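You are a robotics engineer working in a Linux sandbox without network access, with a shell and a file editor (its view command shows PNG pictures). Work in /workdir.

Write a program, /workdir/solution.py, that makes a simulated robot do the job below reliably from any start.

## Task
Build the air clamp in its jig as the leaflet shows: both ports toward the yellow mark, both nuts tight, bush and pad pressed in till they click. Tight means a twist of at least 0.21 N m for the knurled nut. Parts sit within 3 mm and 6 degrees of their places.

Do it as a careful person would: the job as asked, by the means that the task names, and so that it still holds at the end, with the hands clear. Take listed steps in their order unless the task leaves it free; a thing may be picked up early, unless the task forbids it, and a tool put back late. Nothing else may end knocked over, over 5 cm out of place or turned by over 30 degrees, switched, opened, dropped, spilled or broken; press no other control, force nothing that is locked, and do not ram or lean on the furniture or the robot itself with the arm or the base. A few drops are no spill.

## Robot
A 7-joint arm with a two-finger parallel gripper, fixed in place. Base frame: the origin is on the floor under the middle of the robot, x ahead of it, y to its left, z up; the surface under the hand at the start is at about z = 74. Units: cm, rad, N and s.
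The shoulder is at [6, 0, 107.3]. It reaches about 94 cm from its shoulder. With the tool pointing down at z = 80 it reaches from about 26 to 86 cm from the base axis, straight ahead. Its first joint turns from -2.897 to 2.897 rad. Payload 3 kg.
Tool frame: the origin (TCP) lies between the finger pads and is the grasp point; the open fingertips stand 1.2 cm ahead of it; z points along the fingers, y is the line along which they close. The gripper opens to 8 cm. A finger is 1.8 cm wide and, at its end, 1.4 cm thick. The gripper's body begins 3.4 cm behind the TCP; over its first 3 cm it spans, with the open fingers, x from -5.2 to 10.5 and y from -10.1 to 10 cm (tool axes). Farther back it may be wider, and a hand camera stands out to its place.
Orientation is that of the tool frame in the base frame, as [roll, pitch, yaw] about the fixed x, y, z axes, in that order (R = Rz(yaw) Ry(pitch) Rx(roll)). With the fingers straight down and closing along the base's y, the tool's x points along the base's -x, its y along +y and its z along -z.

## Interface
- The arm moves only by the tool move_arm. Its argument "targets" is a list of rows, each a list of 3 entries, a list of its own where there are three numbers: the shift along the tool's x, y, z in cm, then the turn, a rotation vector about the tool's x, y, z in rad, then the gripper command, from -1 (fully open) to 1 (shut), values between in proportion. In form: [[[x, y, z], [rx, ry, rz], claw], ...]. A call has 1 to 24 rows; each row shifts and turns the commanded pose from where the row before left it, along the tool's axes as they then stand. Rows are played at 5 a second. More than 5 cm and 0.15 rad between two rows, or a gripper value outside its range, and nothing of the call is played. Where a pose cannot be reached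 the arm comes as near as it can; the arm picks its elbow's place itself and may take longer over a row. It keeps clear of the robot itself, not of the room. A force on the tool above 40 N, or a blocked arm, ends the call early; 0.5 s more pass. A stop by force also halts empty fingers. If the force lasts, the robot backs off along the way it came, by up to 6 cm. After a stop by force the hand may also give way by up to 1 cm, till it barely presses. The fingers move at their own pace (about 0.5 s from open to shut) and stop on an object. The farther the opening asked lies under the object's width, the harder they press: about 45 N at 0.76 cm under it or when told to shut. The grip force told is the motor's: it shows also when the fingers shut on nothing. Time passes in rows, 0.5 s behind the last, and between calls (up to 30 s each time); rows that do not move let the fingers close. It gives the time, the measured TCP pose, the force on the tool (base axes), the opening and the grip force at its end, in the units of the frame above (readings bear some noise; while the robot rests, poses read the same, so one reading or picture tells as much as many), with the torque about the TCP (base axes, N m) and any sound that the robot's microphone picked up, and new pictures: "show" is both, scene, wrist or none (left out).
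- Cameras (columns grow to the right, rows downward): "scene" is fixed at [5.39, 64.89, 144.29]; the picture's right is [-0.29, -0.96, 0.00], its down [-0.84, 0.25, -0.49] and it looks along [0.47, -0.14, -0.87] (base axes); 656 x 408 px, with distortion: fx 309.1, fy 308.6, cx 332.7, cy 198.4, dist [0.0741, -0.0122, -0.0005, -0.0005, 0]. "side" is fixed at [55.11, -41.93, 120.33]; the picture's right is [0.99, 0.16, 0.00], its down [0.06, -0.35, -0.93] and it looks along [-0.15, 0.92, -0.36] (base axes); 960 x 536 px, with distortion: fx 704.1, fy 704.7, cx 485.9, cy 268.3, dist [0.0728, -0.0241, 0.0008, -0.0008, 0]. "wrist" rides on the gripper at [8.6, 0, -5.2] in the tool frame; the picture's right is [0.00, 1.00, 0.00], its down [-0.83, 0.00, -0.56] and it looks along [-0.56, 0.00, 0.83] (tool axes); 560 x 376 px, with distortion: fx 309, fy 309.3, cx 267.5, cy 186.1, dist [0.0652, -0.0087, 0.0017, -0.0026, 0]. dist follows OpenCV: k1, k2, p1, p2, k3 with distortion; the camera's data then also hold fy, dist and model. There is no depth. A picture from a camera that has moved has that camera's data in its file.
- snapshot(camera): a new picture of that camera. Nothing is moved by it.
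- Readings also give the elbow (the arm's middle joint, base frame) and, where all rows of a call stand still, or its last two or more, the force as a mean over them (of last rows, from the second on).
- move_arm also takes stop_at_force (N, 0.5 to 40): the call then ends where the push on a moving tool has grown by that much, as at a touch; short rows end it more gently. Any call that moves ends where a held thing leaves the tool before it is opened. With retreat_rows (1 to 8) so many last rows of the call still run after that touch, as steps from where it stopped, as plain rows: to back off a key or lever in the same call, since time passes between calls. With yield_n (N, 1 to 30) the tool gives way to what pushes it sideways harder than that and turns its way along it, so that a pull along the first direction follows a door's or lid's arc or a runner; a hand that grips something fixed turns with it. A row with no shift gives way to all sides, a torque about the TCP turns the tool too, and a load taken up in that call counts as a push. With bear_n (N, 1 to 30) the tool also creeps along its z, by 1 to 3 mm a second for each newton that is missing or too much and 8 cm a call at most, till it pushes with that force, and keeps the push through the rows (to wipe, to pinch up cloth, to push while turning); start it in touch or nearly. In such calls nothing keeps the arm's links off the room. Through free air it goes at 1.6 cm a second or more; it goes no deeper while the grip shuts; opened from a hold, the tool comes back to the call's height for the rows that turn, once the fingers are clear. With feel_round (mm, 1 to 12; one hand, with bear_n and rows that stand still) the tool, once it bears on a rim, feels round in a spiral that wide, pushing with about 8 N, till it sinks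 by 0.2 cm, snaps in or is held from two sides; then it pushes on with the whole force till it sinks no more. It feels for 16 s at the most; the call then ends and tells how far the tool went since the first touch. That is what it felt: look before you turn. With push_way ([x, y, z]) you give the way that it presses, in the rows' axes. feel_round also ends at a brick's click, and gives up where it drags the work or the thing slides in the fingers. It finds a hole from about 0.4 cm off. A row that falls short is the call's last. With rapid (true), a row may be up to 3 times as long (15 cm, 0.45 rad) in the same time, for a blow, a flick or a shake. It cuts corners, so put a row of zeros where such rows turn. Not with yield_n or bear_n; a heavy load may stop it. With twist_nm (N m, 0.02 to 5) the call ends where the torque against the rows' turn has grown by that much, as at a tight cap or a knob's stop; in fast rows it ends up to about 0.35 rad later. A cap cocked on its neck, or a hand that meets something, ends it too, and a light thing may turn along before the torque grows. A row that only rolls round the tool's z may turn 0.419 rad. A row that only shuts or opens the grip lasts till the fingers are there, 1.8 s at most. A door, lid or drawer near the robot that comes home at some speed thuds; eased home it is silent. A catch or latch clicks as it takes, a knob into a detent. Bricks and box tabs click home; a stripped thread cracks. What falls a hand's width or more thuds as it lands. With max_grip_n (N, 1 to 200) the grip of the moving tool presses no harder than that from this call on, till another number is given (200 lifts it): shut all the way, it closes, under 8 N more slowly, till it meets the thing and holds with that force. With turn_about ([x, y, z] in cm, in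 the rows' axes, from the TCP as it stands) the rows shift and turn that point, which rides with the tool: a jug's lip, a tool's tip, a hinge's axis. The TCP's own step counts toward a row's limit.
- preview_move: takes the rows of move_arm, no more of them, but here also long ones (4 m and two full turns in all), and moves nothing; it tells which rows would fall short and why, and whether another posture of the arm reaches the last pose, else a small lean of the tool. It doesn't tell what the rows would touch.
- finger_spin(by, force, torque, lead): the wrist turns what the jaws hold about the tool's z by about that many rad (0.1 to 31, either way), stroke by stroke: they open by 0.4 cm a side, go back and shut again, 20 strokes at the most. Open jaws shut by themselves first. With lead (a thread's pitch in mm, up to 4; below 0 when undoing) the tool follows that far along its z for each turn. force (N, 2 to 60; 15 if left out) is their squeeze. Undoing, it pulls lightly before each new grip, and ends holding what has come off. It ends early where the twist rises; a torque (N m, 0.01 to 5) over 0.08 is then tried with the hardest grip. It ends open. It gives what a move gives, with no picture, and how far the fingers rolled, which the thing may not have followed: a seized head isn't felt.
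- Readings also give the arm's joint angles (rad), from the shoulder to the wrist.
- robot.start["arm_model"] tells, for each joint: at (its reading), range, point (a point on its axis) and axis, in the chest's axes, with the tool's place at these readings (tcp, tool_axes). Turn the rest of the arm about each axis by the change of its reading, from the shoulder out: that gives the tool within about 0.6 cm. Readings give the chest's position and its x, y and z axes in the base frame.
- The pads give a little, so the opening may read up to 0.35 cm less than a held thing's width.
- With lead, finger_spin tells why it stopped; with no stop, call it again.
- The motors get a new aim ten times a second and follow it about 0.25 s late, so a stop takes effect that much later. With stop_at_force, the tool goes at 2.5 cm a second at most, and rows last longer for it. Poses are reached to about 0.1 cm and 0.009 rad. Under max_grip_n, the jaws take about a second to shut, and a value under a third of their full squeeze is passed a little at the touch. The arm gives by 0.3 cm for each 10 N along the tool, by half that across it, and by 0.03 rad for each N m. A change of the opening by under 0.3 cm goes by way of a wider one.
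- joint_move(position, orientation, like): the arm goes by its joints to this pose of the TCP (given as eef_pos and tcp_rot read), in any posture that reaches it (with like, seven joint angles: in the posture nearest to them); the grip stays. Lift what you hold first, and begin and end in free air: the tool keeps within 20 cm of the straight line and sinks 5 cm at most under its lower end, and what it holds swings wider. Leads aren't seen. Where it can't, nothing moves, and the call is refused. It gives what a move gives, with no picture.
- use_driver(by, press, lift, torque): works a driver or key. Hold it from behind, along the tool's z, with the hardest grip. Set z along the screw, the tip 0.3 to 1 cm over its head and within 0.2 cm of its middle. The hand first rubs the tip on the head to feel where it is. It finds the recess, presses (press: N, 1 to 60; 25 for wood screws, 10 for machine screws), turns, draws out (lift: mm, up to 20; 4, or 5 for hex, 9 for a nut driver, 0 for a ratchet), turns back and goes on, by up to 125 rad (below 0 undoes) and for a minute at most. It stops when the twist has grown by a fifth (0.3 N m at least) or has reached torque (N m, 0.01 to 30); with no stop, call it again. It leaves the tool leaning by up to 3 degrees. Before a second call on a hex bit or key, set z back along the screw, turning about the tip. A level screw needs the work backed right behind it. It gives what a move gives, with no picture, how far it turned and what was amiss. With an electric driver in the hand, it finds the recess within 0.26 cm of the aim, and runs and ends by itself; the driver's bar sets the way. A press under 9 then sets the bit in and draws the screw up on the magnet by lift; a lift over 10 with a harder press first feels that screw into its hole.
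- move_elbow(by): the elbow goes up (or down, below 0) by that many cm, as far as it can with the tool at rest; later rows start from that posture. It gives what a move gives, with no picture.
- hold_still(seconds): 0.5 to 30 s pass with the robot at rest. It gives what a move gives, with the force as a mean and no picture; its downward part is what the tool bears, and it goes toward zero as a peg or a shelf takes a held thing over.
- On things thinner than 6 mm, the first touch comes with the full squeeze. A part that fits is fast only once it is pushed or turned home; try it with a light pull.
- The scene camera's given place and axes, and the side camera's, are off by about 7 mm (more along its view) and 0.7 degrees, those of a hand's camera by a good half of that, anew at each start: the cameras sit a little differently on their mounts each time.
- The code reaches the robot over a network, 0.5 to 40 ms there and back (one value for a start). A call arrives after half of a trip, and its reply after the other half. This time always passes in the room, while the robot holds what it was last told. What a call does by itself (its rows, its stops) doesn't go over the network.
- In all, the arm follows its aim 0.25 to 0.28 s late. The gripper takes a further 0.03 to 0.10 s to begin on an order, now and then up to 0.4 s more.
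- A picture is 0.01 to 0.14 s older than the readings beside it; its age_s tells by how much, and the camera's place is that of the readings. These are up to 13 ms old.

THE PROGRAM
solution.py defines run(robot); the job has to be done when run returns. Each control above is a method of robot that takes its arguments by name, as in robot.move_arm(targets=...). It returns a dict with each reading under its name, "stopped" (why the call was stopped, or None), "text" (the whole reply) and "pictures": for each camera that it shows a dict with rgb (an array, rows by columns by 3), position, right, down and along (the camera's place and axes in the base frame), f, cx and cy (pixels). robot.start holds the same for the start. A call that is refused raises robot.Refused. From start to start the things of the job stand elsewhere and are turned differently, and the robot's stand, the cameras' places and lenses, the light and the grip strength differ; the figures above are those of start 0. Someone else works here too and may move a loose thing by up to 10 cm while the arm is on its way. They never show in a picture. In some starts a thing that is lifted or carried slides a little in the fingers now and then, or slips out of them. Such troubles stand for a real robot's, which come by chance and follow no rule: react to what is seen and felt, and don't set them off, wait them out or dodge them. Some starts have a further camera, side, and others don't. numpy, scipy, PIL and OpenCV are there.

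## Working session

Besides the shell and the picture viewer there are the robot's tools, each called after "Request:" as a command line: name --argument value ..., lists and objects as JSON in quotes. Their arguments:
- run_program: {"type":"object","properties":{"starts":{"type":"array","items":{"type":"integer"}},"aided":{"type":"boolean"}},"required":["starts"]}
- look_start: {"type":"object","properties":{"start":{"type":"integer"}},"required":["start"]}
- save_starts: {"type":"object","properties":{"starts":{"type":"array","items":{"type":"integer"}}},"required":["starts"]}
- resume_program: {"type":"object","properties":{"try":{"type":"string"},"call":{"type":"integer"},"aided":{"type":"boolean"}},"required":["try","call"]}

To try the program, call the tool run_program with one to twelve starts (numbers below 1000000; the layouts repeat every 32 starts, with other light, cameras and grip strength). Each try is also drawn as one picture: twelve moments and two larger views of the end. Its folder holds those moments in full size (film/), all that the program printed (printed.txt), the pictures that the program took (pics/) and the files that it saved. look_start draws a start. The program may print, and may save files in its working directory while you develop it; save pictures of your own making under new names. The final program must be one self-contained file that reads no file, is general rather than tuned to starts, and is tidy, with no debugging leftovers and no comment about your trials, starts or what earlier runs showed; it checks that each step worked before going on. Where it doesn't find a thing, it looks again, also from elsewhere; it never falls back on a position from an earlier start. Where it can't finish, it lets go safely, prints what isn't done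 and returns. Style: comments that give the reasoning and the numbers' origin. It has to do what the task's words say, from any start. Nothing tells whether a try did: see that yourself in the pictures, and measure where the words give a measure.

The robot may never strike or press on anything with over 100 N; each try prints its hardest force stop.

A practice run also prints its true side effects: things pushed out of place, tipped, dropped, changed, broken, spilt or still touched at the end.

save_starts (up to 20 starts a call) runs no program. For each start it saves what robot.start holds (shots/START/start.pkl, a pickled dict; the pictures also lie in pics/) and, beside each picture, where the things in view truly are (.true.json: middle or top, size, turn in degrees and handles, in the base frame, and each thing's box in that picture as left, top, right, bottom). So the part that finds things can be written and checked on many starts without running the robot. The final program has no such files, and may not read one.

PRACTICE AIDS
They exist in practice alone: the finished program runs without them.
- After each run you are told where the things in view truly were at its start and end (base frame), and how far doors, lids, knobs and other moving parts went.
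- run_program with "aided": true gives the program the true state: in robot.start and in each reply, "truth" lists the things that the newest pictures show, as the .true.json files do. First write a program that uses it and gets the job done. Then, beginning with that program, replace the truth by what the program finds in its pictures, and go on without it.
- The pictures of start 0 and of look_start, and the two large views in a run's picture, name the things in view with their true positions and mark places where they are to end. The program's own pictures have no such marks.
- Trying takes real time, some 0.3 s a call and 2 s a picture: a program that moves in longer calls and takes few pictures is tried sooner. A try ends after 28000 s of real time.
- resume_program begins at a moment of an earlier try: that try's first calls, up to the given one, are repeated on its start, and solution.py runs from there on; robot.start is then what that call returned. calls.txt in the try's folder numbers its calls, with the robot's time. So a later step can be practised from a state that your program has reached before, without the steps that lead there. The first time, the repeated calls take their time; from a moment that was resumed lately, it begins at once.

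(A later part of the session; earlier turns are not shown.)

```bash
cd /workdir; cat src/c_arm.py src/d_room.py
```

```text
# ----------------------------------------------------------------------------------------- arm

HEADING_RANGE = (-1.55, 3.3)    # heading less bearing that keeps joint 7 well within its range
SWIVEL = 0.5                    # of a raised elbow, either way about the line from shoulder to hand
SETTLE = 3                      # resting rows: the arm lags 0.3 s and a picture is 0.14 s old


def wrist_point(tool):
    """Where joints 5 and 6 meet: 20.7 behind the TCP and 8.8 toward the robot (from arm_model)."""
    z = tool.R[:, 2]
    outward = np.cross(polar(bearing(tool.p) + np.pi / 2), z)
    return tool.p - 20.7 * z + 8.8 * unit(outward)


def forearm_spheres(tool):
    """Middles of spheres that cover wrist and forearm, for each place that the elbow may take.

    The wrist lies on the elbow's side of the tool's axis, and the forearm bulges 8.2 along joint 6.
    The forearm's axis starts about 40.7 from the shoulder and 45 from the hand's hub (arm_model).
    """
    z = tool.R[:, 2]
    hub = tool.p - 20.7 * z
    span, out = np.linalg.norm(hub - SHOULDER), unit(hub - SHOULDER)
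    along, side = (span ** 2 + 40.7 ** 2 - 45.0 ** 2) / (2 * span), unit(np.cross(UP, out))
    # With the hand turned half round and pointing out, joint 5 is at its end and the elbow gives way.
    widest = 1.5 if twist_of(tool) > np.pi and pointing(tool)[0] > 0.6 else SWIVEL
    swivels = np.arange(SWIVEL, -widest - 0.01, -0.25)
    aside = np.outer(np.cos(swivels), np.cross(out, side)) + np.outer(np.sin(swivels), side)
    elbows = SHOULDER + along * out + np.sqrt(max(40.7 ** 2 - along ** 2, 25.0)) * aside
    # An elbow about in line with the hand lets the wrist stay on the robot's side.
    pins = np.cross(z, elbows - hub)
    pins = unit(np.where(np.linalg.norm(pins, axis=1, keepdims=True) < 8.8, side, pins))
    wrists = hub + 8.8 * np.cross(pins, z)
    back = unit(elbows - wrists)
    return np.vstack([hub, wrists, wrists + 8.2 * pins, wrists + 6.0 * pins + 11.0 * back, wrists + 22.0 * back])


def stretch(tool):
    """Shoulder to wrist; 71.9 with the arm straight (from arm_model)."""
    return float(np.linalg.norm(wrist_point(tool) - SHOULDER))


def pointing(tool):
    """The way that the fingers point: away from the shoulder, to the left of that, and up."""
    return turn_z(bearing(tool.p)).T @ tool.R[:, 2]


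def twist_of(tool):
    """The heading relative to the bearing, on the branch that joint 7 allows."""
    middle = sum(HEADING_RANGE) / 2
    return middle + wrap(heading_of(tool.R) - bearing(tool.p) - middle)


class Arm:
    """Moves the tool to poses in the base frame. `aim` is the commanded pose, `tool` the measured."""

    def __init__(self, robot):
        self.robot, self.reading = robot, robot.start
        self.mount = Mount(robot.start)
        self.aim, self.claw = self.tool, -1.0
        self.sounds = []
        self.stuck = False                           # a row has fallen short since the last unwinding

    @property
    def tool(self):
        return tool_pose(self.reading)

    @property
    def opening(self):
        return self.reading["opening"]

    @property
    def clicked(self):
        """Whether the last sound of a press fit was that of its going home."""
        return bool(self.sounds) and self.sounds[-1] != "pop"

    @property
    def leaning(self):
        """Whether a link of the arm touched something in the last call."""
        return "leant on" in self.reading.get("text", "")

    @property
    def flipped(self):
        """Whether joint 5 has turned the wrist over, as it does for a hand that points far out."""
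        return abs(self.reading["joint angles"][4]) > np.pi / 2

    def play(self, poses, look=False, rest=0, **options):
        """Runs through the poses, a row each. Returns why it stopped early, or None."""
        poses = list(poses)
        poses += [poses[-1] if poses else self.aim] * max(rest, SETTLE * look)
        while poses:
            rows, first = [], self.aim
            for pose in poses[:24]:
                step = self.aim.inverse() @ pose
                rows.append([step.p.tolist(), Rotation.from_matrix(step.R).as_rotvec().tolist(), self.claw])
                self.aim = Pose(pose.p, Rotation.from_matrix(pose.R).as_matrix())
            poses = poses[24:]
            if look and not poses:
                options["show"] = "wrist"
            self.reading = self.robot.move_arm(targets=rows, **options)
            heard = "".join(re.findall(r"heard:.*", self.reading["text"]))
            self.sounds += re.findall(r"snap|click|pop", heard)
            stopped, way = self.reading["stopped"], self.aim.p - first.p
            if "out of reach" in self.reading["text"]:
                stopped, self.stuck = stopped or "out of reach", True
            if stopped and "row's line" in stopped and way.any():      # the robot tells where its aim is now
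                self.aim = Pose(first.p + way * ((self.tool.p - first.p) @ way) / (way @ way), self.aim.R)
            elif stopped:
                self.aim = self.tool
            if stopped:
                return stopped
        return None

    def reckon(self):
        """Rows are relative, so `aim` drifts on long ways. At rest in free air it is drawn to the tool."""
        turn = Rotation.from_matrix(self.tool.R @ self.aim.R.T).as_rotvec()
        self.aim = self.aim.nudged(np.r_[0.7 * (self.tool.p - self.aim.p), 0.4 * turn])

    def raise_elbow(self):
        """The elbow stays where the last swing left it, maybe far out to a side; it belongs on top."""
        side = polar(bearing(self.tool.apply((0, 0, -20.7))) + np.pi / 2)
        if abs((self.reading["elbow"] - SHOULDER) @ side) > 7.0:     # 0.3 rad of swivel
            self.reading = self.robot.move_elbow(by=20.0)

    def unwind(self, height):
        """Goes by the joints into the plain posture: fingers down, elbow on top, joints 3 and 5 at zero."""
        direction = float(bearing(self.tool.p))
        for radius in (50.0, 58.0, 43.0):            # it may find no way to one of these
            with suppress(self.robot.Refused):
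                self.reading = self.robot.joint_move(
                    position=(SHOULDER * (1, 1, 0) + polar(direction, radius) + UP * height).tolist(),
                    orientation=Rotation.from_matrix(tool_axes(direction)).as_euler("xyz").tolist(),
                    like=[direction, 0.0, 0.0, 2.2, 0.0, 1.2, 0.0])
                break
        self.aim, self.stuck = self.tool, False

    def line(self, goal, step=3.0, start=None):
        """Poses along the straight way to the goal; rows stay within 5 cm and 0.15 rad."""
        start = start or self.aim
        turn = Rotation.from_matrix(goal.R @ start.R.T).as_rotvec()
        count = int(max(np.linalg.norm(goal.p - start.p) / step, np.linalg.norm(turn) / 0.12)) + 1
        return [start.nudged(np.r_[goal.p - start.p, turn] * k / count) for k in range(1, count + 1)]

    def swing(self, goal, start=None):
        """Poses round the shoulder to the goal, with the hand turning the way joint 7 can."""
        ends = []
        for pose in (start or self.aim, goal):
            lean = Rotation.from_matrix(tool_axes(heading_of(pose.R)).T @ pose.R).as_rotvec()
            ends.append(np.r_[bearing(pose.p), apart(pose.p, SHOULDER), pose.p[2], twist_of(pose), lean])
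        a, b = ends
        way = np.hypot(np.linalg.norm(b[1:3] - a[1:3]), (b[0] - a[0]) * max(a[1], b[1]))
        turn = np.hypot(b[0] + b[3] - a[0] - a[3], np.linalg.norm(b[4:] - a[4:]))
        count = int(1.25 * max(way / 4.2, turn / 0.135)) + 1
        poses = []
        for k in range(1, count + 1):
            share = k / count
            s = a + (b - a) * (share - 0.2 * np.sin(2 * np.pi * share) / (2 * np.pi))   # eased ends
            place = SHOULDER * (1, 1, 0) + polar(s[0], s[1]) + UP * s[2]
            poses.append(Pose(place, tool_axes(s[0] + s[3]) @ rotation(s[4:])))
        return poses

    def view(self, held=None):
        """A picture from where the arm rests, taken with the last move if that asked for one."""
        if "wrist" not in self.reading["pictures"] or self.reading["stopped"]:
            self.play([], look=True)
        return View(self.reading, self.mount, held)

    def set_opening(self, opening):
        """Takes effect with the next rows."""
        self.claw = float(np.clip(1.0 - opening / 4.0, -1.0, 1.0))

    def feel(self, goal, force, speed=2.5, **options):
        """Goes straight to the goal at `speed` cm/s; True if a touch of `force` ended that early.

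        The last 5 mm go at 0.8 cm/s at most, so that a touch there is a soft one.
        """
        way = goal.p - self.aim.p
        poses = self.line(goal, min(speed, 0.8) / 5)
        if np.linalg.norm(way) > 0.7:
            near = goal.shifted(-0.5 * way / np.linalg.norm(way))
            poses = self.line(near, speed / 5) + self.line(goal, min(speed, 0.8) / 5, near)
        return bool(self.play(poses, stop_at_force=force, **options))

    def roll(self, angle, step=0.4, **options):
        """Turns about the tool's z; positive is the way a nut goes on. Such rows may turn 0.419 rad."""
        count, start = int(abs(angle) / step) + 1, self.aim
        return self.play([start @ standing(0, 0, 0, angle * k / count) for k in range(1, count + 1)], **options)

    def trim(self, miss, within):
        """Friction leaves the arm up to 1 mm off its aim; the aim is set off till `miss()` is small."""
        for _ in range(5):
            if np.linalg.norm(miss()) < within or self.leaning:
                return
            self.play(self.line(self.aim.shifted(0.7 * miss())), rest=2)


# ---------------------------------------------------------------------------------------- room

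def open_edges(view, parts, bench_z):
    """A view's edges at bench level, less those of the parts: a block may lie in line with a border."""
    places, normals, lengths = view.edges_on(bench_z)
    shown = view.clear(np.c_[places, np.full(len(places), bench_z + 0.15)], parts)
    return places[shown], normals[shown], lengths[shown]


def find_line(edges, origin, outward):
    """The nearest long straight edge, 12 to 60 cm from the origin in about that direction.

    Returns a frame on it (y pointing outward) and the edge's points along it, or None.
    """
    (places, normals, lengths), bench_z = edges, origin[2]
    places, bins, best = places - origin[:2], np.arange(12.0, 60.0, 0.2), (0.0, None, None)
    for angle in outward + np.arange(-0.3, 0.3, 0.006):
        normal = polar(angle)[:2]
        aligned = np.abs(normals @ normal) > 0.98
        votes = np.convolve(np.histogram(places[aligned] @ normal, bins, weights=lengths[aligned])[0],
                            (1, 1, 1), "same")
        if votes.max() > best[0]:
            best = votes.max(), angle, bins[np.argmax(votes > 0.6 * votes.max())] + 0.2
    length, angle, distance = best
    if length < 12.0:
        return None
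    frame = standing(*(origin + polar(angle, distance))[:2], bench_z, angle - np.pi / 2)
    local = frame.local(np.c_[places + origin[:2], np.full(len(places), bench_z)])
    on_line = (np.abs(local[:, 1]) < 0.4) & (np.abs(normals @ frame.R[:2, 1]) > 0.98)
    return frame, local[on_line, 0]


def sheet(frame, x0, x1, profile, radius):
    """Spheres covering the surface swept by a profile of (y, z) corners from x0 to x1."""
    section = np.vstack([np.linspace(a, b, int(np.hypot(*np.subtract(a, b)) / 1.5) + 2)
                         for a, b in zip(profile, profile[1:])])
    points = np.array([(x, y, z) for x in np.linspace(x0, x1, int((x1 - x0) / 1.5) + 2) for y, z in section])
    return np.c_[frame.apply(points), np.full(len(points), radius)]


class Room:
    """The bench's borders and what stands on them: the leaflet behind, a cabinet at a side."""
    LEAFLET = (42.0, 19.3, 26.5)             # wide, leaning back, high
    CABINET = (1.7, 25.5)                    # its wall beyond the bench's edge, its top over the bench

    def __init__(self, views, jig, parts):
        self.z, self.borders, obstacles = jig.pose.p[2], [], [np.zeros((0, 4))]
        edges = [np.concatenate(column) for column in zip(*(open_edges(view, parts, self.z) for view in views))]
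        for quarter in range(4):
            line = find_line(edges, jig.pose.p, jig.pose.yaw + quarter * np.pi / 2)
            if line is None:
                continue
            frame, along = line
            self.borders.append(frame)
            if quarter == 1:
                obstacles.append(self._leaflet(frame, along))
            elif quarter != 3:
                obstacles += self._cabinet(frame, views)
        self.spheres = np.vstack(obstacles)

    def _leaflet(self, frame, along):
        """Covers every stretch of the leaflet's width that holds about all of the foot line."""
        width, depth, height = self.LEAFLET
        starts = np.arange(-60.0, 20.0, 0.5)
        held = ((along > starts[:, None]) & (along < starts[:, None] + width)).sum(1)
        likely = starts[held >= 0.98 * held.max()]
        return sheet(frame, likely.min(), likely.max() + width, [(0.0, 0.0), (depth, height)], 0.5)

    def _cabinet(self, frame, views):
        """A cabinet shows as blue just beyond the edge; its drawer handles stand 4 cm proud."""
        gap, height = self.CABINET
        along = np.arange(-45.0, 45.0)
        points = frame.apply(np.c_[along, np.full((len(along), 2), (2.5, 0.0))])
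        blue = seen = 0
        for view in views:
            shown = view.clear(points)
            blue, seen = blue + shown * colours(view.sample(view.project(points)))["blue"], seen + shown
        there = along[blue > 0.5 * seen]
        if len(there) < 8:
            return []
        profile = [(gap, 0.0), (gap, height), (gap + 15.0, height)]
        return [sheet(frame, there.min() - 6.0, there.max() + 6.0, profile, 0.7)]

    def hides(self, point, eye):
        """Whether leaflet or cabinet stand in the line of sight; their spheres lie 1.5 apart."""
        sight = np.linspace(point, eye, 40)[5:, None]
        return np.linalg.norm(sight - self.spheres[:, :3], axis=2).min(initial=99.0) < 1.5

    def inset(self, points):
        """How far inside the nearest border the points lie."""
        return np.min([-border.local(points)[..., 1] for border in self.borders]
                      + [np.full(np.shape(points)[:-1], 99.0)], axis=0)


# The hand in the tool's axes, from the given spans and from side pictures of it.
HAND = np.array([
    (-2.1, 2.1, -10.4, 10.4, -5.0, -PALM), (-2.7, 2.7, -10.4, 10.4, -7.0, -5.0),
    (-3.2, 3.2, -10.4, 10.4, -10.0, -7.0), (-5.2, -2.6, -1.5, 1.5, -7.8, -4.4),          # body, plug
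    (7.3, 10.8, -1.3, 1.3, -7.5, -4.2), (3.0, 7.3, -1.3, 1.3, -10.0, -5.5),              # camera, stalk
    (-4.5, 4.5, -4.5, 4.5, -16.0, -10.0), (-3.0, 3.0, -10.0, 11.0, -16.0, -10.0)])       # flange, cable
HAND_CORNERS = np.array([(box[i], box[j], box[k]) for box in HAND for i in (0, 1) for j in (2, 3) for k in (4, 5)])
WRIST_RADIUS = 5.5


def box_gap(boxes, spheres):
    """Least distance between boxes and spheres (x, y, z, radius) in the same axes."""
    if not len(spheres):
        return np.inf
    boxes = np.asarray(boxes)[:, None]
    out = np.maximum(boxes[..., 0::2] - spheres[:, :3], spheres[:, :3] - boxes[..., 1::2])
    distance = np.linalg.norm(np.maximum(out, 0), axis=2) + np.minimum(out.max(2), 0)
    return float((distance - spheres[:, 3]).min())


def spheres_in(frame, spheres, reach):
    local = np.c_[frame.local(spheres[:, :3]), spheres[:, 3]]
    return local[np.abs(local[:, :3]).max(1) < reach]


def tips_height(tool):
    return tool.apply([(-PAD_HALF, 0, TIP), (PAD_HALF, 0, TIP)])[:, 2].min()


def clearance(tool, opening, spheres, bench_z, own=None):
    """Least gap between hand or wrist and the obstacles. `own` is the part between the fingers."""
    every = spheres if own is None else np.vstack([spheres, own])
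    links = forearm_spheres(tool)
    tall = every[every[:, 2] > links[:, 2].min() - WRIST_RADIUS - 3.0]
    if own is not None:     # the grip sets how low the fingertips go; only what is higher is in their way
        spheres = spheres[spheres[:, 2] > tips_height(tool)]
    return min(box_gap(finger_boxes(opening), spheres_in(tool, spheres, 10.0)),
               box_gap(HAND, spheres_in(tool, every, 18.0)),
               tool.apply(HAND_CORNERS)[:, 2].min() - bench_z,
               links[:, 2].min() - WRIST_RADIUS - bench_z,
               (np.linalg.norm(tall[:, None, :3] - links, axis=2) - tall[:, 3:]).min(initial=99) - WRIST_RADIUS)
```

```bash
cd /workdir; cat src/e_plan.py; sed -n 1,240p src/f_job.py
```

```text
# --------------------------------------------------------------------------------------- grips

LEANS = (0.0, -0.15, 0.15, -0.3, 0.3, -0.45, 0.45, -0.6, 0.6)
TIGHT = 0.25                    # least clearance that is accepted


class Grip:
    """How a kind of part is held: across `width`, the fingertips `tips` above its underside.

    A round part is gripped on its axis from any side. A block is gripped at one of its `spots`
    along its length, with the hand at one of `turns` to it. `play` is the gap at each open finger.
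    A part that has fallen over is gripped at `waist` along its axis.
    """

    def __init__(self, width, tips, play=0.6, leans=LEANS, spots=(0.0,), turns=None, waist=None):
        self.width, self.tips, self.play, self.waist = width, tips, play, waist
        self.leans, self.spots, self.turns = leans, spots, turns

    def tool(self, spot, turn, lean):
        """In the part's axes. A leaning finger reaches lowest with one corner, so the grip moves toward that."""
        R = tool_axes(turn, lean)
        anchor = np.array([PAD_HALF * np.clip(lean / 0.785, -1, 1), 0.0, TIP])
        rise = (PAD_HALF - abs(anchor[0])) * np.sin(abs(lean))
        return Pose((spot, 0.0, self.tips + rise) - R @ anchor, R)

    def ways(self, pose):
        """Each way to hold the part: what stays the same while it is carried, the tool, a cost."""
        for lean, spot in product(self.leans, self.spots):
            for turn, cost in self.turns or [(k * np.pi / 18, 0.0) for k in range(36)]:
                key = (lean, spot, turn) if self.turns else lean
                yield key, pose @ self.tool(spot, turn, lean), cost + 0.8 * abs(lean)


GRIPS = {
    # The body cannot be reached between the tie rods, so the block is lifted by one of them;
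    # closing along the line of the rods lets the pads, not friction, bear its overhang.
    "rear block": Grip(0.76, 10.4, 0.8, LEANS[:7], (-TIE, TIE),
                       [(side + off, abs(off)) for side in (-np.pi / 2, np.pi / 2) for off in (0, -0.4, 0.4)]),
    # 3 cm off the middle the fingers miss the port and the hand's body misses the piston rod.
    "front block": Grip(4.96, 0.8, 0.6, LEANS, (-3.1, 3.1), [(0.0, 0.0), (np.pi, 0.0)]),
    # Only a hand that leans far gets down between the tie rods.
    "ring": Grip(3.0, 0.12, 0.5, LEANS + (-0.85,), waist=0.4),
    "barrel": Grip(4.66, 6.3, waist=6.0),
    "piston": Grip(1.16, 9.8, 0.8, waist=5.0),
    "spacer": Grip(2.4, 0.9, waist=1.3),
    "bush": Grip(2.64, 1.65, waist=1.85),
    "washer": Grip(2.3, 0.07, 0.5, waist=0.2),
    "nut": Grip(2.96, 1.1, 0.5, waist=1.35),         # the fingertips stay above the jig's plate and the bush
    "pad": Grip(2.6, 0.6, waist=1.3),
}


def reachable(tool, sideways=0.47):
    """Within the arm's stretch, off the robot's own body, and with the wrist joints mid-range."""
    outward, aside, _ = pointing(tool)
    spare = 0.3 * (outward > 0.6)                    # pointing far out, joint 5 takes over part of the turn
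    return (stretch(tool) < 71.0 and apart(wrist_point(tool), SHOULDER) > 22.0 and abs(aside) < sideways
            and HEADING_RANGE[0] <= twist_of(tool) <= HEADING_RANGE[1] + spare)


def worth(gap):
    """Half a cm of clearance covers the errors; more is welcome but counts for little."""
    return np.interp(gap, (0.0, 0.5, 2.0), (0.0, 0.6, 0.85))


def grip_options(part, pose, play, spheres, bench_z):
    """For the part standing at `pose`: the best tool pose for each way of holding it, with a merit."""
    grip, own, options = GRIPS[part.kind], part.spheres(pose), {}
    spheres = spheres[np.hypot(*(spheres[:, :2] - pose.p[:2]).T) < 48.0]
    for key, tool, cost in grip.ways(pose):
        cost += 0.03 * abs(twist_of(tool) - sum(HEADING_RANGE) / 2)
        if not reachable(tool) or (key in options and options[key][0] >= worth(np.inf) - cost):
            continue
        gap = clearance(tool, grip.width + 2 * play, spheres, bench_z, own)
        merit = worth(gap) - cost
        if gap > TIGHT and (key not in options or merit > options[key][0]):
            options[key] = merit, tool
    return options


def pairings(take, put):
    """The ways of holding that suit both ends of a carry, best first: (merit, take pose, put pose)."""
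    pairs = [(min(take[key][0], put[key][0]) + 0.2 * max(take[key][0], put[key][0]), take[key][1], put[key][1])
             for key in take if key in put]
    return sorted(pairs, key=lambda pair: -pair[0])


def cross_grips(part, spheres, bench_z):
    """Tool poses, with merits, that take a fallen round part across its axis at all kinds of lean.

    It is best held in the pads' front half; beside a step only their end or a corner gets at it.
    A flat part may also be taken askew, as the closing fingers square it.
    """
    grip, own, options = GRIPS[part.kind], part.spheres(), {}
    waist, flat = part.pose.apply(UP * grip.waist), part.shape.high[2] < part.shape.high[0]
    for side, lean in product(range(36), (-0.88, -0.6, -0.3, 0.0, 0.25, 0.46)):      # the ends: just off the bench
        R = tool_axes(part.azimuth + side * np.pi / 18, lean)
        skew = abs(R[:, 1] @ part.pose.R[:, 2])
        if skew > 0.1 + 0.4 * flat:
            continue
        for aside, ahead in ((0.0, 0.55), (0.0, 0.95), (0.6, 0.95), (-0.6, 0.95), (0.0, TIP)):
            tool = Pose(waist - R @ (aside, 0.0, ahead), R)
            tool = tool.shifted(UP * max(part.floor + 0.1 - tips_height(tool), 0.0))
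            if tool.local(waist)[2] > TIP + 0.05 or not reachable(tool):
                continue
            gap = clearance(tool, grip.width + 2 * grip.play, spheres, bench_z, own)
            if gap > TIGHT:
                options[side, lean] = worth(gap) - ahead ** 2 - abs(aside) / 2 - 2 * skew, tool
                break
    return options


def drags(part, spheres, bench_z):
    """Poses in which the shut fingertips bear on a part's top, for the stroke that best draws it into the open."""
    own, walls = part.spheres(), spheres[spheres[:, 2] > part.middle[2]]
    spots = [part.middle + polar(k * np.pi / 3, 0.7 * part.shape.high[0] * (k > 0)) for k in range(7)]
    spots = [np.r_[spot[:2], own[np.hypot(*(own[:, :2] - spot[:2]).T) < 0.6 * part.shape.reach, 2].max(initial=0.0)]
             for spot in spots]

    def room(stroke):
        """The narrowest place on its way counts most."""
        places = [part.middle + share * stroke for share in (0.2, 0.5, 1.0)]
        gaps = [(np.hypot(*(walls[:, :2] - place[:2]).T) - walls[:, 3]).min() for place in places]
        return min(gaps) + 0.2 * gaps[-1]

    def gap(tool):
        return clearance(tool, 0.0, spheres, bench_z, own) if reachable(tool) else 0.0

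    axes = [(tool_axes(k * np.pi / 18, lean), lean) for lean in (*LEANS, -0.85, -1.0) for k in range(36)]
    tools = [(Pose(spot - R @ (PAD_HALF * np.sign(lean), 0.0, TIP), R), lean)    # their lowest edge is on the spot
             for spot in spots for R, lean in axes]
    tools = [(start, tool, lean) for tool, lean in tools if (start := gap(tool)) > TIGHT]
    for stroke in sorted((polar(k * np.pi / 6, 2.8) for k in range(12)), key=room, reverse=True):
        options = {(k, *stroke): (worth(min(start, end)) - 0.5 * abs(lean), tool)
                   for k, (start, tool, lean) in enumerate(tools) if (end := gap(tool.shifted(stroke))) > TIGHT}
        if options:
            return options
    return {}


def landing(part, holds, places, spheres, bench_z):
    """The best way to put a part down, as near upright as it will go: (hold, its pose, tool).

    `holds` are poses of the part in the hand, with merits. Leaning the hand the other way tips the part
    by up to 1.3 rad at bench level, and one let go within 0.33 rad of a rest drops into that.
    """
    ways = []
    for (merit, hold), lean in product(holds, np.arange(-1.2, 0.5, 0.04)):
        tilt = Pose(R=tool_axes(0.0, lean) @ hold.R).tilt
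        rest = min(RESTS.get(part.kind, (0,)), key=lambda rest: abs(rest - tilt))
        ways.append((abs(rest - tilt) > 0.33, rest + 2 * abs(rest - tilt) - 0.4 * merit, hold, lean))
    for _, _, hold, lean in sorted(ways, key=lambda way: way[:2]):
        # Not a twist of half a turn: a hand that lies low and points straight out brings joint 5 to its end.
        for twist, place in product((0.0, 0.5, -0.5, 1.0, -1.0, 1.6, 2.2, 2.7), places):
            pose = part.shape.laid(place, tool_axes(bearing(place) + twist, lean) @ hold.R)
            tool = pose @ hold.inverse()
            drop = UP * max(bench_z + 0.05 - tips_height(tool), 0.0)             # the fingertips may get there first
            tool = tool.shifted(drop)
            if drop[2] > 0.9 or tool.apply(HAND_CORNERS)[:, 2].min() < bench_z + TIGHT:
                break
            own = part.spheres(pose.shifted(drop))
            if reachable(tool, 1.0) and clearance(tool, 8.0, spheres, bench_z, own) > TIGHT:
                return hold, pose.shifted(drop), tool
    raise Trouble("there is no way to put the " + part.kind + " down")


# ------------------------------------------------------------------------------------ handling

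KINDS = ["rear block", "front block", "barrel", "piston", "ring", "ring", "spacer", "bush", "nut", "nut",
         "pad", "holder"]
CLEAR_Z = 30.0                  # over the bench: the fingers then pass over leaflet and cabinet
PEGS, PEG_SEAT = (-2.2, 2.2), 1.8            # where the washers lie on their holder


class Worker:
    """Knows where the parts are; fetches, carries and puts them down."""

    def __init__(self, robot):
        self.robot, self.arm = robot, Arm(robot)
        self.bench_z, self.room, self.jig, self.held = BENCH_Z, None, None, None
        self.parts, self.wanted = [], list(KINDS)
        self.barred = []                             # tool poses that the arm could not get down to

    def loose(self, kind):
        return [part for part in self.parts if part.kind == kind and not part.fitted]

    def missing(self):
        kinds = list(self.wanted)
        for part in self.parts:
            if part.kind in kinds:
                kinds.remove(part.kind)
        return kinds

    # ---- looking

    def look(self):
        return self.arm.view(self.held)

    def look_from(self, tool):
        """For views from high up; one that falls a little short does as well."""
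        self.straighten(tool)
        stopped = self.arm.play(self.arm.swing(tool), look=True)
        if stopped and not self.arm.stuck:
            raise Trouble("stopped while looking round: " + stopped)
        self.arm.reckon()
        return self.look()

    def over(self, direction, radius, height=33.0):
        """Tipped back by 0.3 rad, the camera looks nearly straight down."""
        place = SHOULDER * (1, 1, 0) + polar(direction, radius) + UP * (self.bench_z + height)
        return Pose(place, tool_axes(direction, -0.3))

    def aimed_at(self, point, twist, lean, distance):
        """The tool pose that has the point in the middle of the picture, at this distance."""
        R = tool_axes(bearing(point) + twist, lean)
        camera = Pose(R=R) @ self.arm.mount.pose
        return Pose(point - distance * camera.R[:, 2] - camera.p, R)

    def overview(self, shift=0.0):
        """Seven overlapping views of the bench round the jig; `shift` gives other standpoints."""
        middle = bearing(self.jig.pose.p) + 0.15 * shift
        return [self.look_from(self.over(middle + turn, radius - 5 * abs(shift))) for turn, radius in
                ((-0.5, 46), (0, 44), (0.5, 46), (0.45, 66), (0.15, 66), (-0.15, 66), (-0.45, 66))]

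    def rise(self, height):
        """Straight up, to at least this height over the bench."""
        aim = self.arm.aim
        self.arm.play(self.arm.line(aim.shifted(UP * max(self.bench_z + height - aim.p[2], 0.0)), 2.5))

    def survey(self):
        """Finds the jig, calibrates the camera on it, then finds the parts and the bench's borders."""
        self.rise(36.0)
        start = bearing(self.arm.tool.p)
        for radius, turn in [(r, t) for r in (52, 64, 42) for t in (0.0, 0.5, -0.5, 1.0, -1.0, 1.5, -1.5)]:
            self.jig = find_jig(self.look_from(self.over(start + turn, radius, 36.0)), self.bench_z)
            if self.jig:
                break
        else:
            raise Trouble("the jig was not found")
        self.jig.fitted, self.parts = True, [self.jig]
        views = self.overview()
        # Seen with the hand turned all ways, the jig shows up the error of the camera's mount,
        # which is given as about 4 mm and 0.4 degrees.
        close = [self.look_from(self.aimed_at(self.jig.pose.p + UP, *how)) for how in
                 ((-1.3, 0.0, 29), (0, -0.35, 26), (1.5, -0.1, 28), (3.0, -0.5, 26), (2.6, 0.05, 30))]
        fit([self.jig], close, freedom=(1, 1, 0.1, 0, 0, 0.2), search=16, radii=(4, 3, 3, 2, 1.5),
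            mount_freedom=(0.4,) * 3 + (0.012,) * 3)
        views += close
        for _ in range(3):
            self.find_missing(views)
            fit(self.parts, views, self.parts, freedom=(1, 1, 0.05, 0, 0, 0.2), search=0, radii=(2, 2, 1.5, 1.5),
                mount_freedom=(0.2,) * 3 + (0.006,) * 3)
            self.parts = [part for part in self.parts if part.fitted or support(part, views, self.parts)[0] > 0.62]
            if not self.missing():
                break
        self.bench_z = float(np.median([part.pose.p[2] for part in self.parts]))
        for part in self.parts:
            part.pose.p[2] = self.bench_z
        self.room = Room(views, self.jig, self.parts)
        if self.missing():
            self.search()
        self.wanted += ["washer"] * len(PEGS)
        self.parts += [Part("washer", Pose(), peg) for peg in PEGS]
        self.follow_holder()

    def find_missing(self, views):
        self.parts += find_parts(self.missing(), views, Plan(self.jig.pose.p, 50.0, 0.15), self.bench_z, self.parts)

    def follow_holder(self):
        """Black on black, the washers hardly show; they are where their holder's pegs are."""
        for part in self.loose("washer"):
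            if part.peg:
                part.pose = self.loose("holder")[0].pose @ standing(part.peg, 0, PEG_SEAT)

    def check_pegs(self):
        """A washer may have dropped back onto a peg. A bare peg matches only its bore, a quarter of its outline."""
        holder = self.loose("holder")[0]
        views = list(self.views_of(holder.middle, 21.0))
        fit([holder], views, self.parts)
        for peg in set(PEGS) - {part.peg for part in self.parts}:
            washer = Part("washer", holder.pose @ standing(peg, 0, PEG_SEAT), peg)
            if "washer" in self.missing() and support(washer, views, self.parts)[0] > 0.42:
                self.parts.append(washer)

    def gone(self, part, views):
        """Whether a loose part's place is in plain view, and the part is not there."""
        if part.fitted or part.held or part.peg:
            return False
        score, seen = support(part, views, self.parts)
        return seen > 0.7 and score < 0.3

    def floors(self):
        """The bench and the other level faces that a dropped part may lie on: (height, test for points)."""
        def over(part):
            return lambda points: (np.abs(part.pose.local(points)[..., :2]) < FACES[part.kind][:2]).all(-1)

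        return [(self.bench_z, lambda points: self.room.inset(points) > 0.6)] + [
            (part.pose.p[2] + FACES[part.kind][2], over(part))
            for part in self.parts if part.kind in FACES and part.pose.tilt < ASKEW]

    def views_of(self, point, nearest, twists=(-1.0, 0.9, 2.8), leans=(0.0, -0.3, 0.3)):
        """Views of a point from about these sides, each from as near as the hand has room and a free sight."""
        spheres = self.obstacles()

        def suits(tool):
            return (reachable(tool) and clearance(tool, 8.0, spheres, self.bench_z) > 2.0
                    and not self.room.hides(point, (tool @ self.arm.mount.pose).p))

        for twist in twists:
            tools = (self.aimed_at(point, twist + off, lean, distance)
                     for distance, off, lean in product(np.arange(nearest, 50.0, 3.0), (0.0, 0.6, -0.6), leans))
            for tool in islice(filter(suits, tools), 1):
                with suppress(Mishap):
                    self.travel(tool, 8.0)
                yield self.look()

    def examine(self, guess, again=True):
        """Finds out from close by whether a part is about there, and how it lies."""
        self.parts.append(guess)                     # the hand has to keep off it
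        views = list(self.views_of(guess.middle, 20.0 + guess.shape.reach))
        self.parts.remove(guess)
        if guess.kind in RESTS:
            plan = Plan(guess.middle, 3.0 + guess.shape.reach, 0.15)
            places = stray_places(guess.kind, views, plan, self.floors(), self.parts)
            part = recognise(guess, places[:2], views, self.parts)
        else:
            part = recognise_block(guess, views, self.parts)
        if part and again and np.linalg.norm(part.middle - guess.middle) > 4.0 + guess.shape.reach:
            return self.examine(part, False)         # the views were aimed elsewhere and show it too poorly
        if part:
            self.parts.append(part)
        return part

    def search(self, near=None):
        """Looks for what has been moved or dropped: round `near`, all over the bench, on the jig, and again."""
        plan, tried = Plan(self.jig.pose.p, 50.0, 0.15), []
        self.rise(CLEAR_Z)
        for shift in (None, 0.0, "jig", 1.0, -1.0)[near is None:]:
            if shift is None:
                radius = np.clip(apart(near, SHOULDER) - 6.0, 38.0, 66.0)
                views = [self.look_from(self.over(bearing(near) + side / radius, radius - back, CLEAR_Z))
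                         for side, back in ((-11.0, 0.0), (0.0, 6.0), (11.0, 0.0))]
            elif shift == "jig":
                views = list(self.views_of(self.jig.pose.p + UP * 5.0, 30.0))
            else:
                views = self.overview(shift)
            self.parts = [part for part in self.parts if not self.gone(part, views)]
            self.parts += find_parts([kind for kind in self.missing() if kind not in RESTS], views, plan,
                                     self.bench_z, self.parts)
            if "washer" in self.missing() and self.loose("holder") and shift in (None, 0.0):
                self.check_pegs()
            for kind in [kind for kind in GRIPS if kind in self.missing()]:
                strays = stray_places(kind, views, plan, self.floors(), self.parts)
                guesses = find_parts([kind], views, plan, self.bench_z, self.parts)
                guesses += [Part(kind, Pose(place)) for place in strays]
                fresh = (guess for guess in guesses if kind in self.missing()
                         and all(apart(guess.pose.p, place) > 1.5 for other, place in tried if other == kind))
                for guess in islice(fresh, 3):
                    tried.append((kind, guess.pose.p))
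                    self.examine(guess)
            self.rise(CLEAR_Z)
            if not self.missing():
                return self.follow_holder()
        raise Trouble("not found: " + ", ".join(self.missing()))

    # ---- moving

    def obstacles(self, without=(), extra=()):
        """Spheres on everything that stands. The hand comes from above, so it cannot go under an overhang."""
        found = [self.room.spheres]
        for part in [*self.parts, *extra]:
            if not part.held and part not in without:
                drops = np.arange(0.0, max(part.floor - self.bench_z, 0.1), 1.3)
                found += [part.spheres(part.pose.shifted(-UP * drop)) for drop in drops]
        return np.vstack(found)

    def straighten(self, goal):
        """From a joint's end or a flipped wrist, rows may not find the way back; a joint move does."""
        arm = self.arm
        if arm.stuck or (arm.flipped and pointing(goal)[0] < 0.4):
            self.rise(CLEAR_Z + 5.0)                 # it may sink by 5 cm on the way
            arm.unwind(self.bench_z + CLEAR_Z + 5.0)

    def route(self, goal):
        """The pose to rise to, and the swing from there to over the goal: as low as hand and load can pass."""
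        aim, spheres = self.arm.aim, self.obstacles()

        def free(tool):
            gap = clearance(tool, 8.0, spheres, self.bench_z)
            if self.held:
                shape = self.held.shape
                body = np.c_[shape.low, shape.high].reshape(1, 6)
                gap = min(gap, box_gap(body, spheres_in(tool @ self.held.pose, spheres, 20.0)))
            return gap > 1.8

        z = max(min(aim.p[2], self.bench_z + 20.0), goal.p[2])
        while True:
            start = Pose([*aim.p[:2], max(z, aim.p[2])], aim.R)
            across = self.arm.swing(Pose([*goal.p[:2], z], goal.R), start)
            if z >= self.bench_z + CLEAR_Z or all(map(free, across)):
                return start, across
            z += 2.0

    def travel(self, goal, opening=None):
```

```bash
cd /workdir; sed -n 240,490p src/f_job.py
```

```text
    def travel(self, goal, opening=None):
        """Up, round and down to the goal; a second time, from the plain posture, if the arm gets stuck."""
        arm = self.arm
        for _ in range(2):
            self.straighten(goal)
            start, across = self.route(goal)
            stopped = arm.play(arm.line(start, 2.5), rest=1)
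            if opening:                              # only now: lower down the fingers may lack the room
                arm.set_opening(opening)
            stopped = stopped or arm.play(across, rest=1)
            if not stopped:
                arm.raise_elbow()
                stopped = arm.play(arm.line(goal, 1.6), look=True)
            if not arm.stuck:
                break
        if stopped or arm.leaning:
            raise Mishap("stopped on the way: " + (stopped or "the arm touched something"))
        arm.reckon()

    # ---- taking

    def astray(self, part):
        """Whether a loose part has fallen over, or has landed on the jig or the clamp."""
        return not part.fitted and (part.pose.tilt > ASKEW or (part.floor > self.bench_z + 0.5 and not part.peg))

    def options(self, part, pose, play=None, without=(), extra=()):
        """The ways to get at the part at `pose`, {way: (merit, tool)}, with some parts left out or added."""
        spheres = self.obstacles([part, *without], extra)
        if pose is part.pose and self.astray(part) and part.kind in RESTS:
            options = (drags if part.lodged else cross_grips)(part, spheres, self.bench_z)
        else:
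            options = grip_options(part, pose, play or GRIPS[part.kind].play, spheres, self.bench_z)
        return {key: (merit, tool) for key, (merit, tool) in options.items()
                if not any(tool.resembles(other) for other in self.barred)}

    def movable(self):
        return [part for part in self.parts if part.kind in GRIPS and not (part.fitted or self.astray(part))]

    def make_room(self, part, pose, play=None):
        """As `options`; loose parts that leave the hand no way are first moved aside."""
        def gap(tool, other, there):
            return clearance(tool, GRIPS[part.kind].width + 1.6, other.spheres(there), -np.inf)

        for _ in range(3):
            options = self.options(part, pose, play)
            if options:
                return options
            movable = [other for other in self.movable() if other is not part]
            ways = sorted(self.options(part, pose, play, movable).values(), key=lambda way: -way[0])
            if not ways:
                break
            _, tool = min(ways, key=lambda way: sum(gap(way[1], other, other.pose) < 0.5 for other in movable))
            for other in movable:
                if gap(tool, other, other.pose) < 0.5:
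                    self.restage(other, lambda there, _: gap(tool, other, there) > 2.5)
        raise Trouble("there is no room for the hand at the " + part.kind)

    def restage(self, part, suits):
        """Carries a part to the roomiest place for which suits(pose, ways to hold it there) holds."""
        take = self.options(part, part.pose)
        turns = (0.0,) if GRIPS[part.kind].turns is None else (0.0, np.pi, np.pi / 2, -np.pi / 2)
        for place, turn in product(self.free_places(part)[:40], turns):
            pose = standing(*place, bearing(place) + turn)
            there = self.options(part, pose)
            pairs = pairings(take, there)
            if pairs and suits(pose, there):
                self.pick(part, pairs[0][1])
                return self.set_down(pose, pairs[0][2])
        raise Trouble("there is no place to put the " + part.kind)

    def stand_up(self, part):
        """Puts a stray part on the bench, tipped toward upright; one that lies upside down needs this twice."""
        part.lodged = not self.options(part, part.pose, None, self.movable())
        if part.lodged:
            return self.dislodge(part)
        holds = [(merit, tool.inverse() @ part.pose) for merit, tool in self.make_room(part, part.pose).values()]
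        hold, pose, tool = landing(part, holds, self.free_places(part)[:12], self.obstacles([part]), self.bench_z)
        self.pick(part, part.pose @ hold.inverse())
        self.set_down(pose, tool)
        self.settle(part)

    def dislodge(self, part):
        """Draws a part that no grip gets at off whatever it leans on, and finds it again."""
        arm = self.arm
        (_, *stroke), (_, tool) = max(self.make_room(part, part.pose).items(), key=lambda option: option[1][0])
        self.travel(tool.shifted(UP * 5.0), 0.1)
        arm.feel(tool.shifted(UP * 0.5), 4.0)
        arm.feel(tool.shifted(-UP * 0.6), 3.0, 0.8)
        arm.play(arm.line(arm.aim.shifted(stroke), 0.2), bear_n=3.0, push_way=(-UP @ tool.R).tolist())
        if arm.stuck:
            self.barred.append(tool)
        arm.feel(arm.aim.shifted(UP * 5.0), 10.0)
        self.parts.remove(part)
        self.search(part.middle)

    def settle(self, part):
        """Let go askew, a block drops flat. A round part may drop either way or roll, so it is looked at anew."""
        if part.kind not in RESTS:
            part.pose = standing(*part.pose.p[:2], self.bench_z, part.pose.yaw)
            return
        self.parts.remove(part)
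        tilt = min(RESTS[part.kind], key=lambda rest: abs(rest - part.pose.tilt))
        if not self.examine(resting(part.kind, np.r_[part.middle[:2], self.bench_z], tilt, part.azimuth)):
            self.search(part.pose.p)

    def fetch(self, kind, put):
        """Takes a loose part in one of the ways that `put` offers; returns the tool pose for putting it.

        Where no way of holding it suits both places, it is first set down somewhere roomier.
        """
        def as_good(_, there):
            return any(there[key][0] > put[key][0] - 0.3 for key in put if key in there)

        for _ in range(3):
            takes = [(part, self.options(part, part.pose)) for part in self.loose(kind)]
            choices = [(*pair, part) for part, take in takes for pair in pairings(take, put)[:1]]
            if choices:
                _, take, tool, part = max(choices, key=lambda choice: choice[0])
                self.pick(part, take)
                return tool
            part, take = max(takes, key=lambda entry: len(entry[1]))
            if take:
                self.restage(part, as_good)
            else:
                self.make_room(part, part.pose)
        raise Trouble("there is no way to carry the " + kind)

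    def free_places(self, part):
        """Places on the bench in easy reach and well inside its borders, the roomiest first."""
        spheres, middle = self.obstacles([part]), bearing(self.jig.pose.p)
        places = [SHOULDER * (1, 1, 0) + polar(middle + turn, radius) + UP * self.bench_z
                  for turn in np.arange(-0.6, 0.61, 0.08) for radius in range(42, 70, 4)]
        room = [min(np.hypot(*(spheres[:, :2] - place[:2]).T).min(), self.room.inset(place) - 2.0, 12.0)
                - 0.03 * apart(place, part.world(self.arm.tool).p) for place in places]
        return [places[k] for k in np.argsort(room)[::-1]]

    def locate(self, part, views, search):
        """Refits a part that is about to be taken, and makes sure that it is there."""
        shown = self.loose("holder")[0] if part.peg else part
        refit(shown, views, self.parts, ON_BENCH, search)
        if support(shown, views[-1:], self.parts)[0] < 0.35:
            self.parts.remove(shown)
            raise Mishap("the " + shown.kind + " is not where it was")
        self.follow_holder()

    def pick(self, part, tool):
        """Looks from 7 cm up and again between the open fingers; then grips, lifts and measures the hold."""
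        arm, grip = self.arm, GRIPS[part.kind]
        offset = part.pose.inverse() @ tool.shifted(-0.22 * UP * bool(part.peg))     # room for a deeper grip
        self.travel(tool.shifted(UP * 7.0), grip.width + 2 * grip.play)
        views = [self.look()]
        self.locate(part, views, 10)
        goal = part.pose @ offset
        if arm.feel(goal, 6.0, look=True) or arm.leaning:
            if arm.tool.p[2] > goal.p[2] + 0.3 or arm.leaning:
                self.barred.append(goal)
                raise Mishap("the arm touched something on its way to the " + part.kind)
            offset = part.pose.inverse() @ Pose([*goal.p[:2], arm.tool.p[2] + 0.05], goal.R)
        views.append(self.look())
        self.locate(part, views, 0)
        arm.trim(lambda: (part.pose @ offset).p - arm.tool.p, 0.1)
        arm.claw = 1.0
        arm.play([], rest=3)
        if not -0.45 < arm.opening - grip.width < 0.2:           # the pads give by up to 0.35
            arm.set_opening(grip.width + 2 * grip.play)
            arm.play([], rest=3)
            self.parts.remove(part)
            raise Mishap("the fingers missed the " + part.kind)
        part.pose, part.held, part.peg, self.held = arm.tool.inverse() @ part.pose, True, None, part
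        arm.play(arm.line(arm.aim.shifted(UP * 3.0), 1.0), look=True)
        self.measure_held(self.look())

    def holding(self):
        return self.arm.opening > GRIPS[self.held.kind].width - 0.6

    def measure_held(self, view):
        """One picture tells little of depth and tilt, so these are kept unless the part has plainly slid."""
        part, before = self.held, self.held.pose
        if not self.holding():
            raise Mishap("the " + part.kind + " slipped out")
        score = refit(part, [view], self.parts, (0.3, 0.3, 0.3, 0.1, 0.1, 0.05), 16)
        slid, part.pose = part.pose, before
        fit([part], [view], self.parts, (0.1, 0.1, 0, 0.01, 0.01, 0.01), search=8)
        gain = score - support(part, [view], self.parts)[0]
        if gain > (0.15 if -0.18 < before.local(slid.p)[2] < 0.25 else -0.03):
            part.pose = slid
        view.carried = [Part(part.kind, part.world(view.tool))]
        if (before.inverse() @ part.pose).tilt > 0.1:
            raise Mishap("the " + part.kind + " has tipped in the fingers")

    # ---- putting

    def tool_for(self, pose, planned):
        """The tool pose near the planned one that brings the held part to this pose."""
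        part = self.held
        if GRIPS[part.kind].turns is None:           # a round part may be turned any way
            axis = (planned @ part.pose).R[:, 2]
            pose = Pose(pose.p, rotation(np.cross(axis, pose.R[:, 2])) @ (planned @ part.pose).R)
        return pose @ part.pose.inverse()

    def height(self):
        """Of the held part's underside."""
        return self.held.world(self.arm.tool).p[2]

    def lower(self, z, force=6.0, speed=1.2):
        """Lowers the held part by feel until its underside is at z; True if it touched before."""
        return self.arm.feel(self.arm.aim.shifted(UP * (z - self.height())), force, speed, rest=2)

    def let_go(self, pose, play=0.3):
        """Takes the load off the part, opens the fingers and rises; the part is then at about `pose`."""
        arm, part = self.arm, self.held
        if arm.aim.p[2] < arm.tool.p[2] - 0.12:
            arm.play([Pose([*arm.aim.p[:2], arm.tool.p[2]], arm.aim.R)], rest=1)
        arm.set_opening(GRIPS[part.kind].width + 2 * play)
        arm.play([], rest=2)
        part.pose, part.held, self.held = pose, False, None
        if arm.feel(arm.aim.shifted(UP * 5.0), 10.0, look=True):
            raise Mishap("the hand caught on something as it left the " + part.kind)

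    def set_down(self, pose, planned):
        """Puts the held part on the bench."""
        self.travel(self.tool_for(pose.shifted(UP * 2.0), planned))
        self.measure_held(self.look())
        sink = tips_height(self.arm.tool) - self.bench_z         # the fingertips may reach below the part
        self.lower(max(pose.p[2] - 0.4, self.height() - sink), 4.0)
        self.let_go(Pose([*self.held.world(self.arm.tool).p[:2], pose.p[2]], pose.R), 0.5)

    def empty_hand(self):
        """Puts down what the hand still holds; what has slipped out counts as missing."""
        arm, part = self.arm, self.held
        arm.play([], rest=3)
        if part and self.holding():
            places = self.free_places(part)[:12]
            _, pose, tool = landing(part, [(0.0, part.pose)], places, self.obstacles(), self.bench_z)
            self.set_down(pose, tool)
            self.settle(part)
        elif part:
            self.parts.remove(part)
            self.held = None

    def recover(self):
        """After a mishap: empties the hand, finds out anew where things are and stands up what has fallen."""
        near = self.arm.tool.p
        self.empty_hand()
        self.search(near)
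        for _ in range(12):                          # a wedged ring comes out by only 5 mm or so at a time
            fallen = [part for part in self.parts if part.kind in GRIPS and self.astray(part)]
            if not fallen:
                return
            self.stand_up(fallen[0])
        raise Trouble("a fallen part does not stay upright")
```

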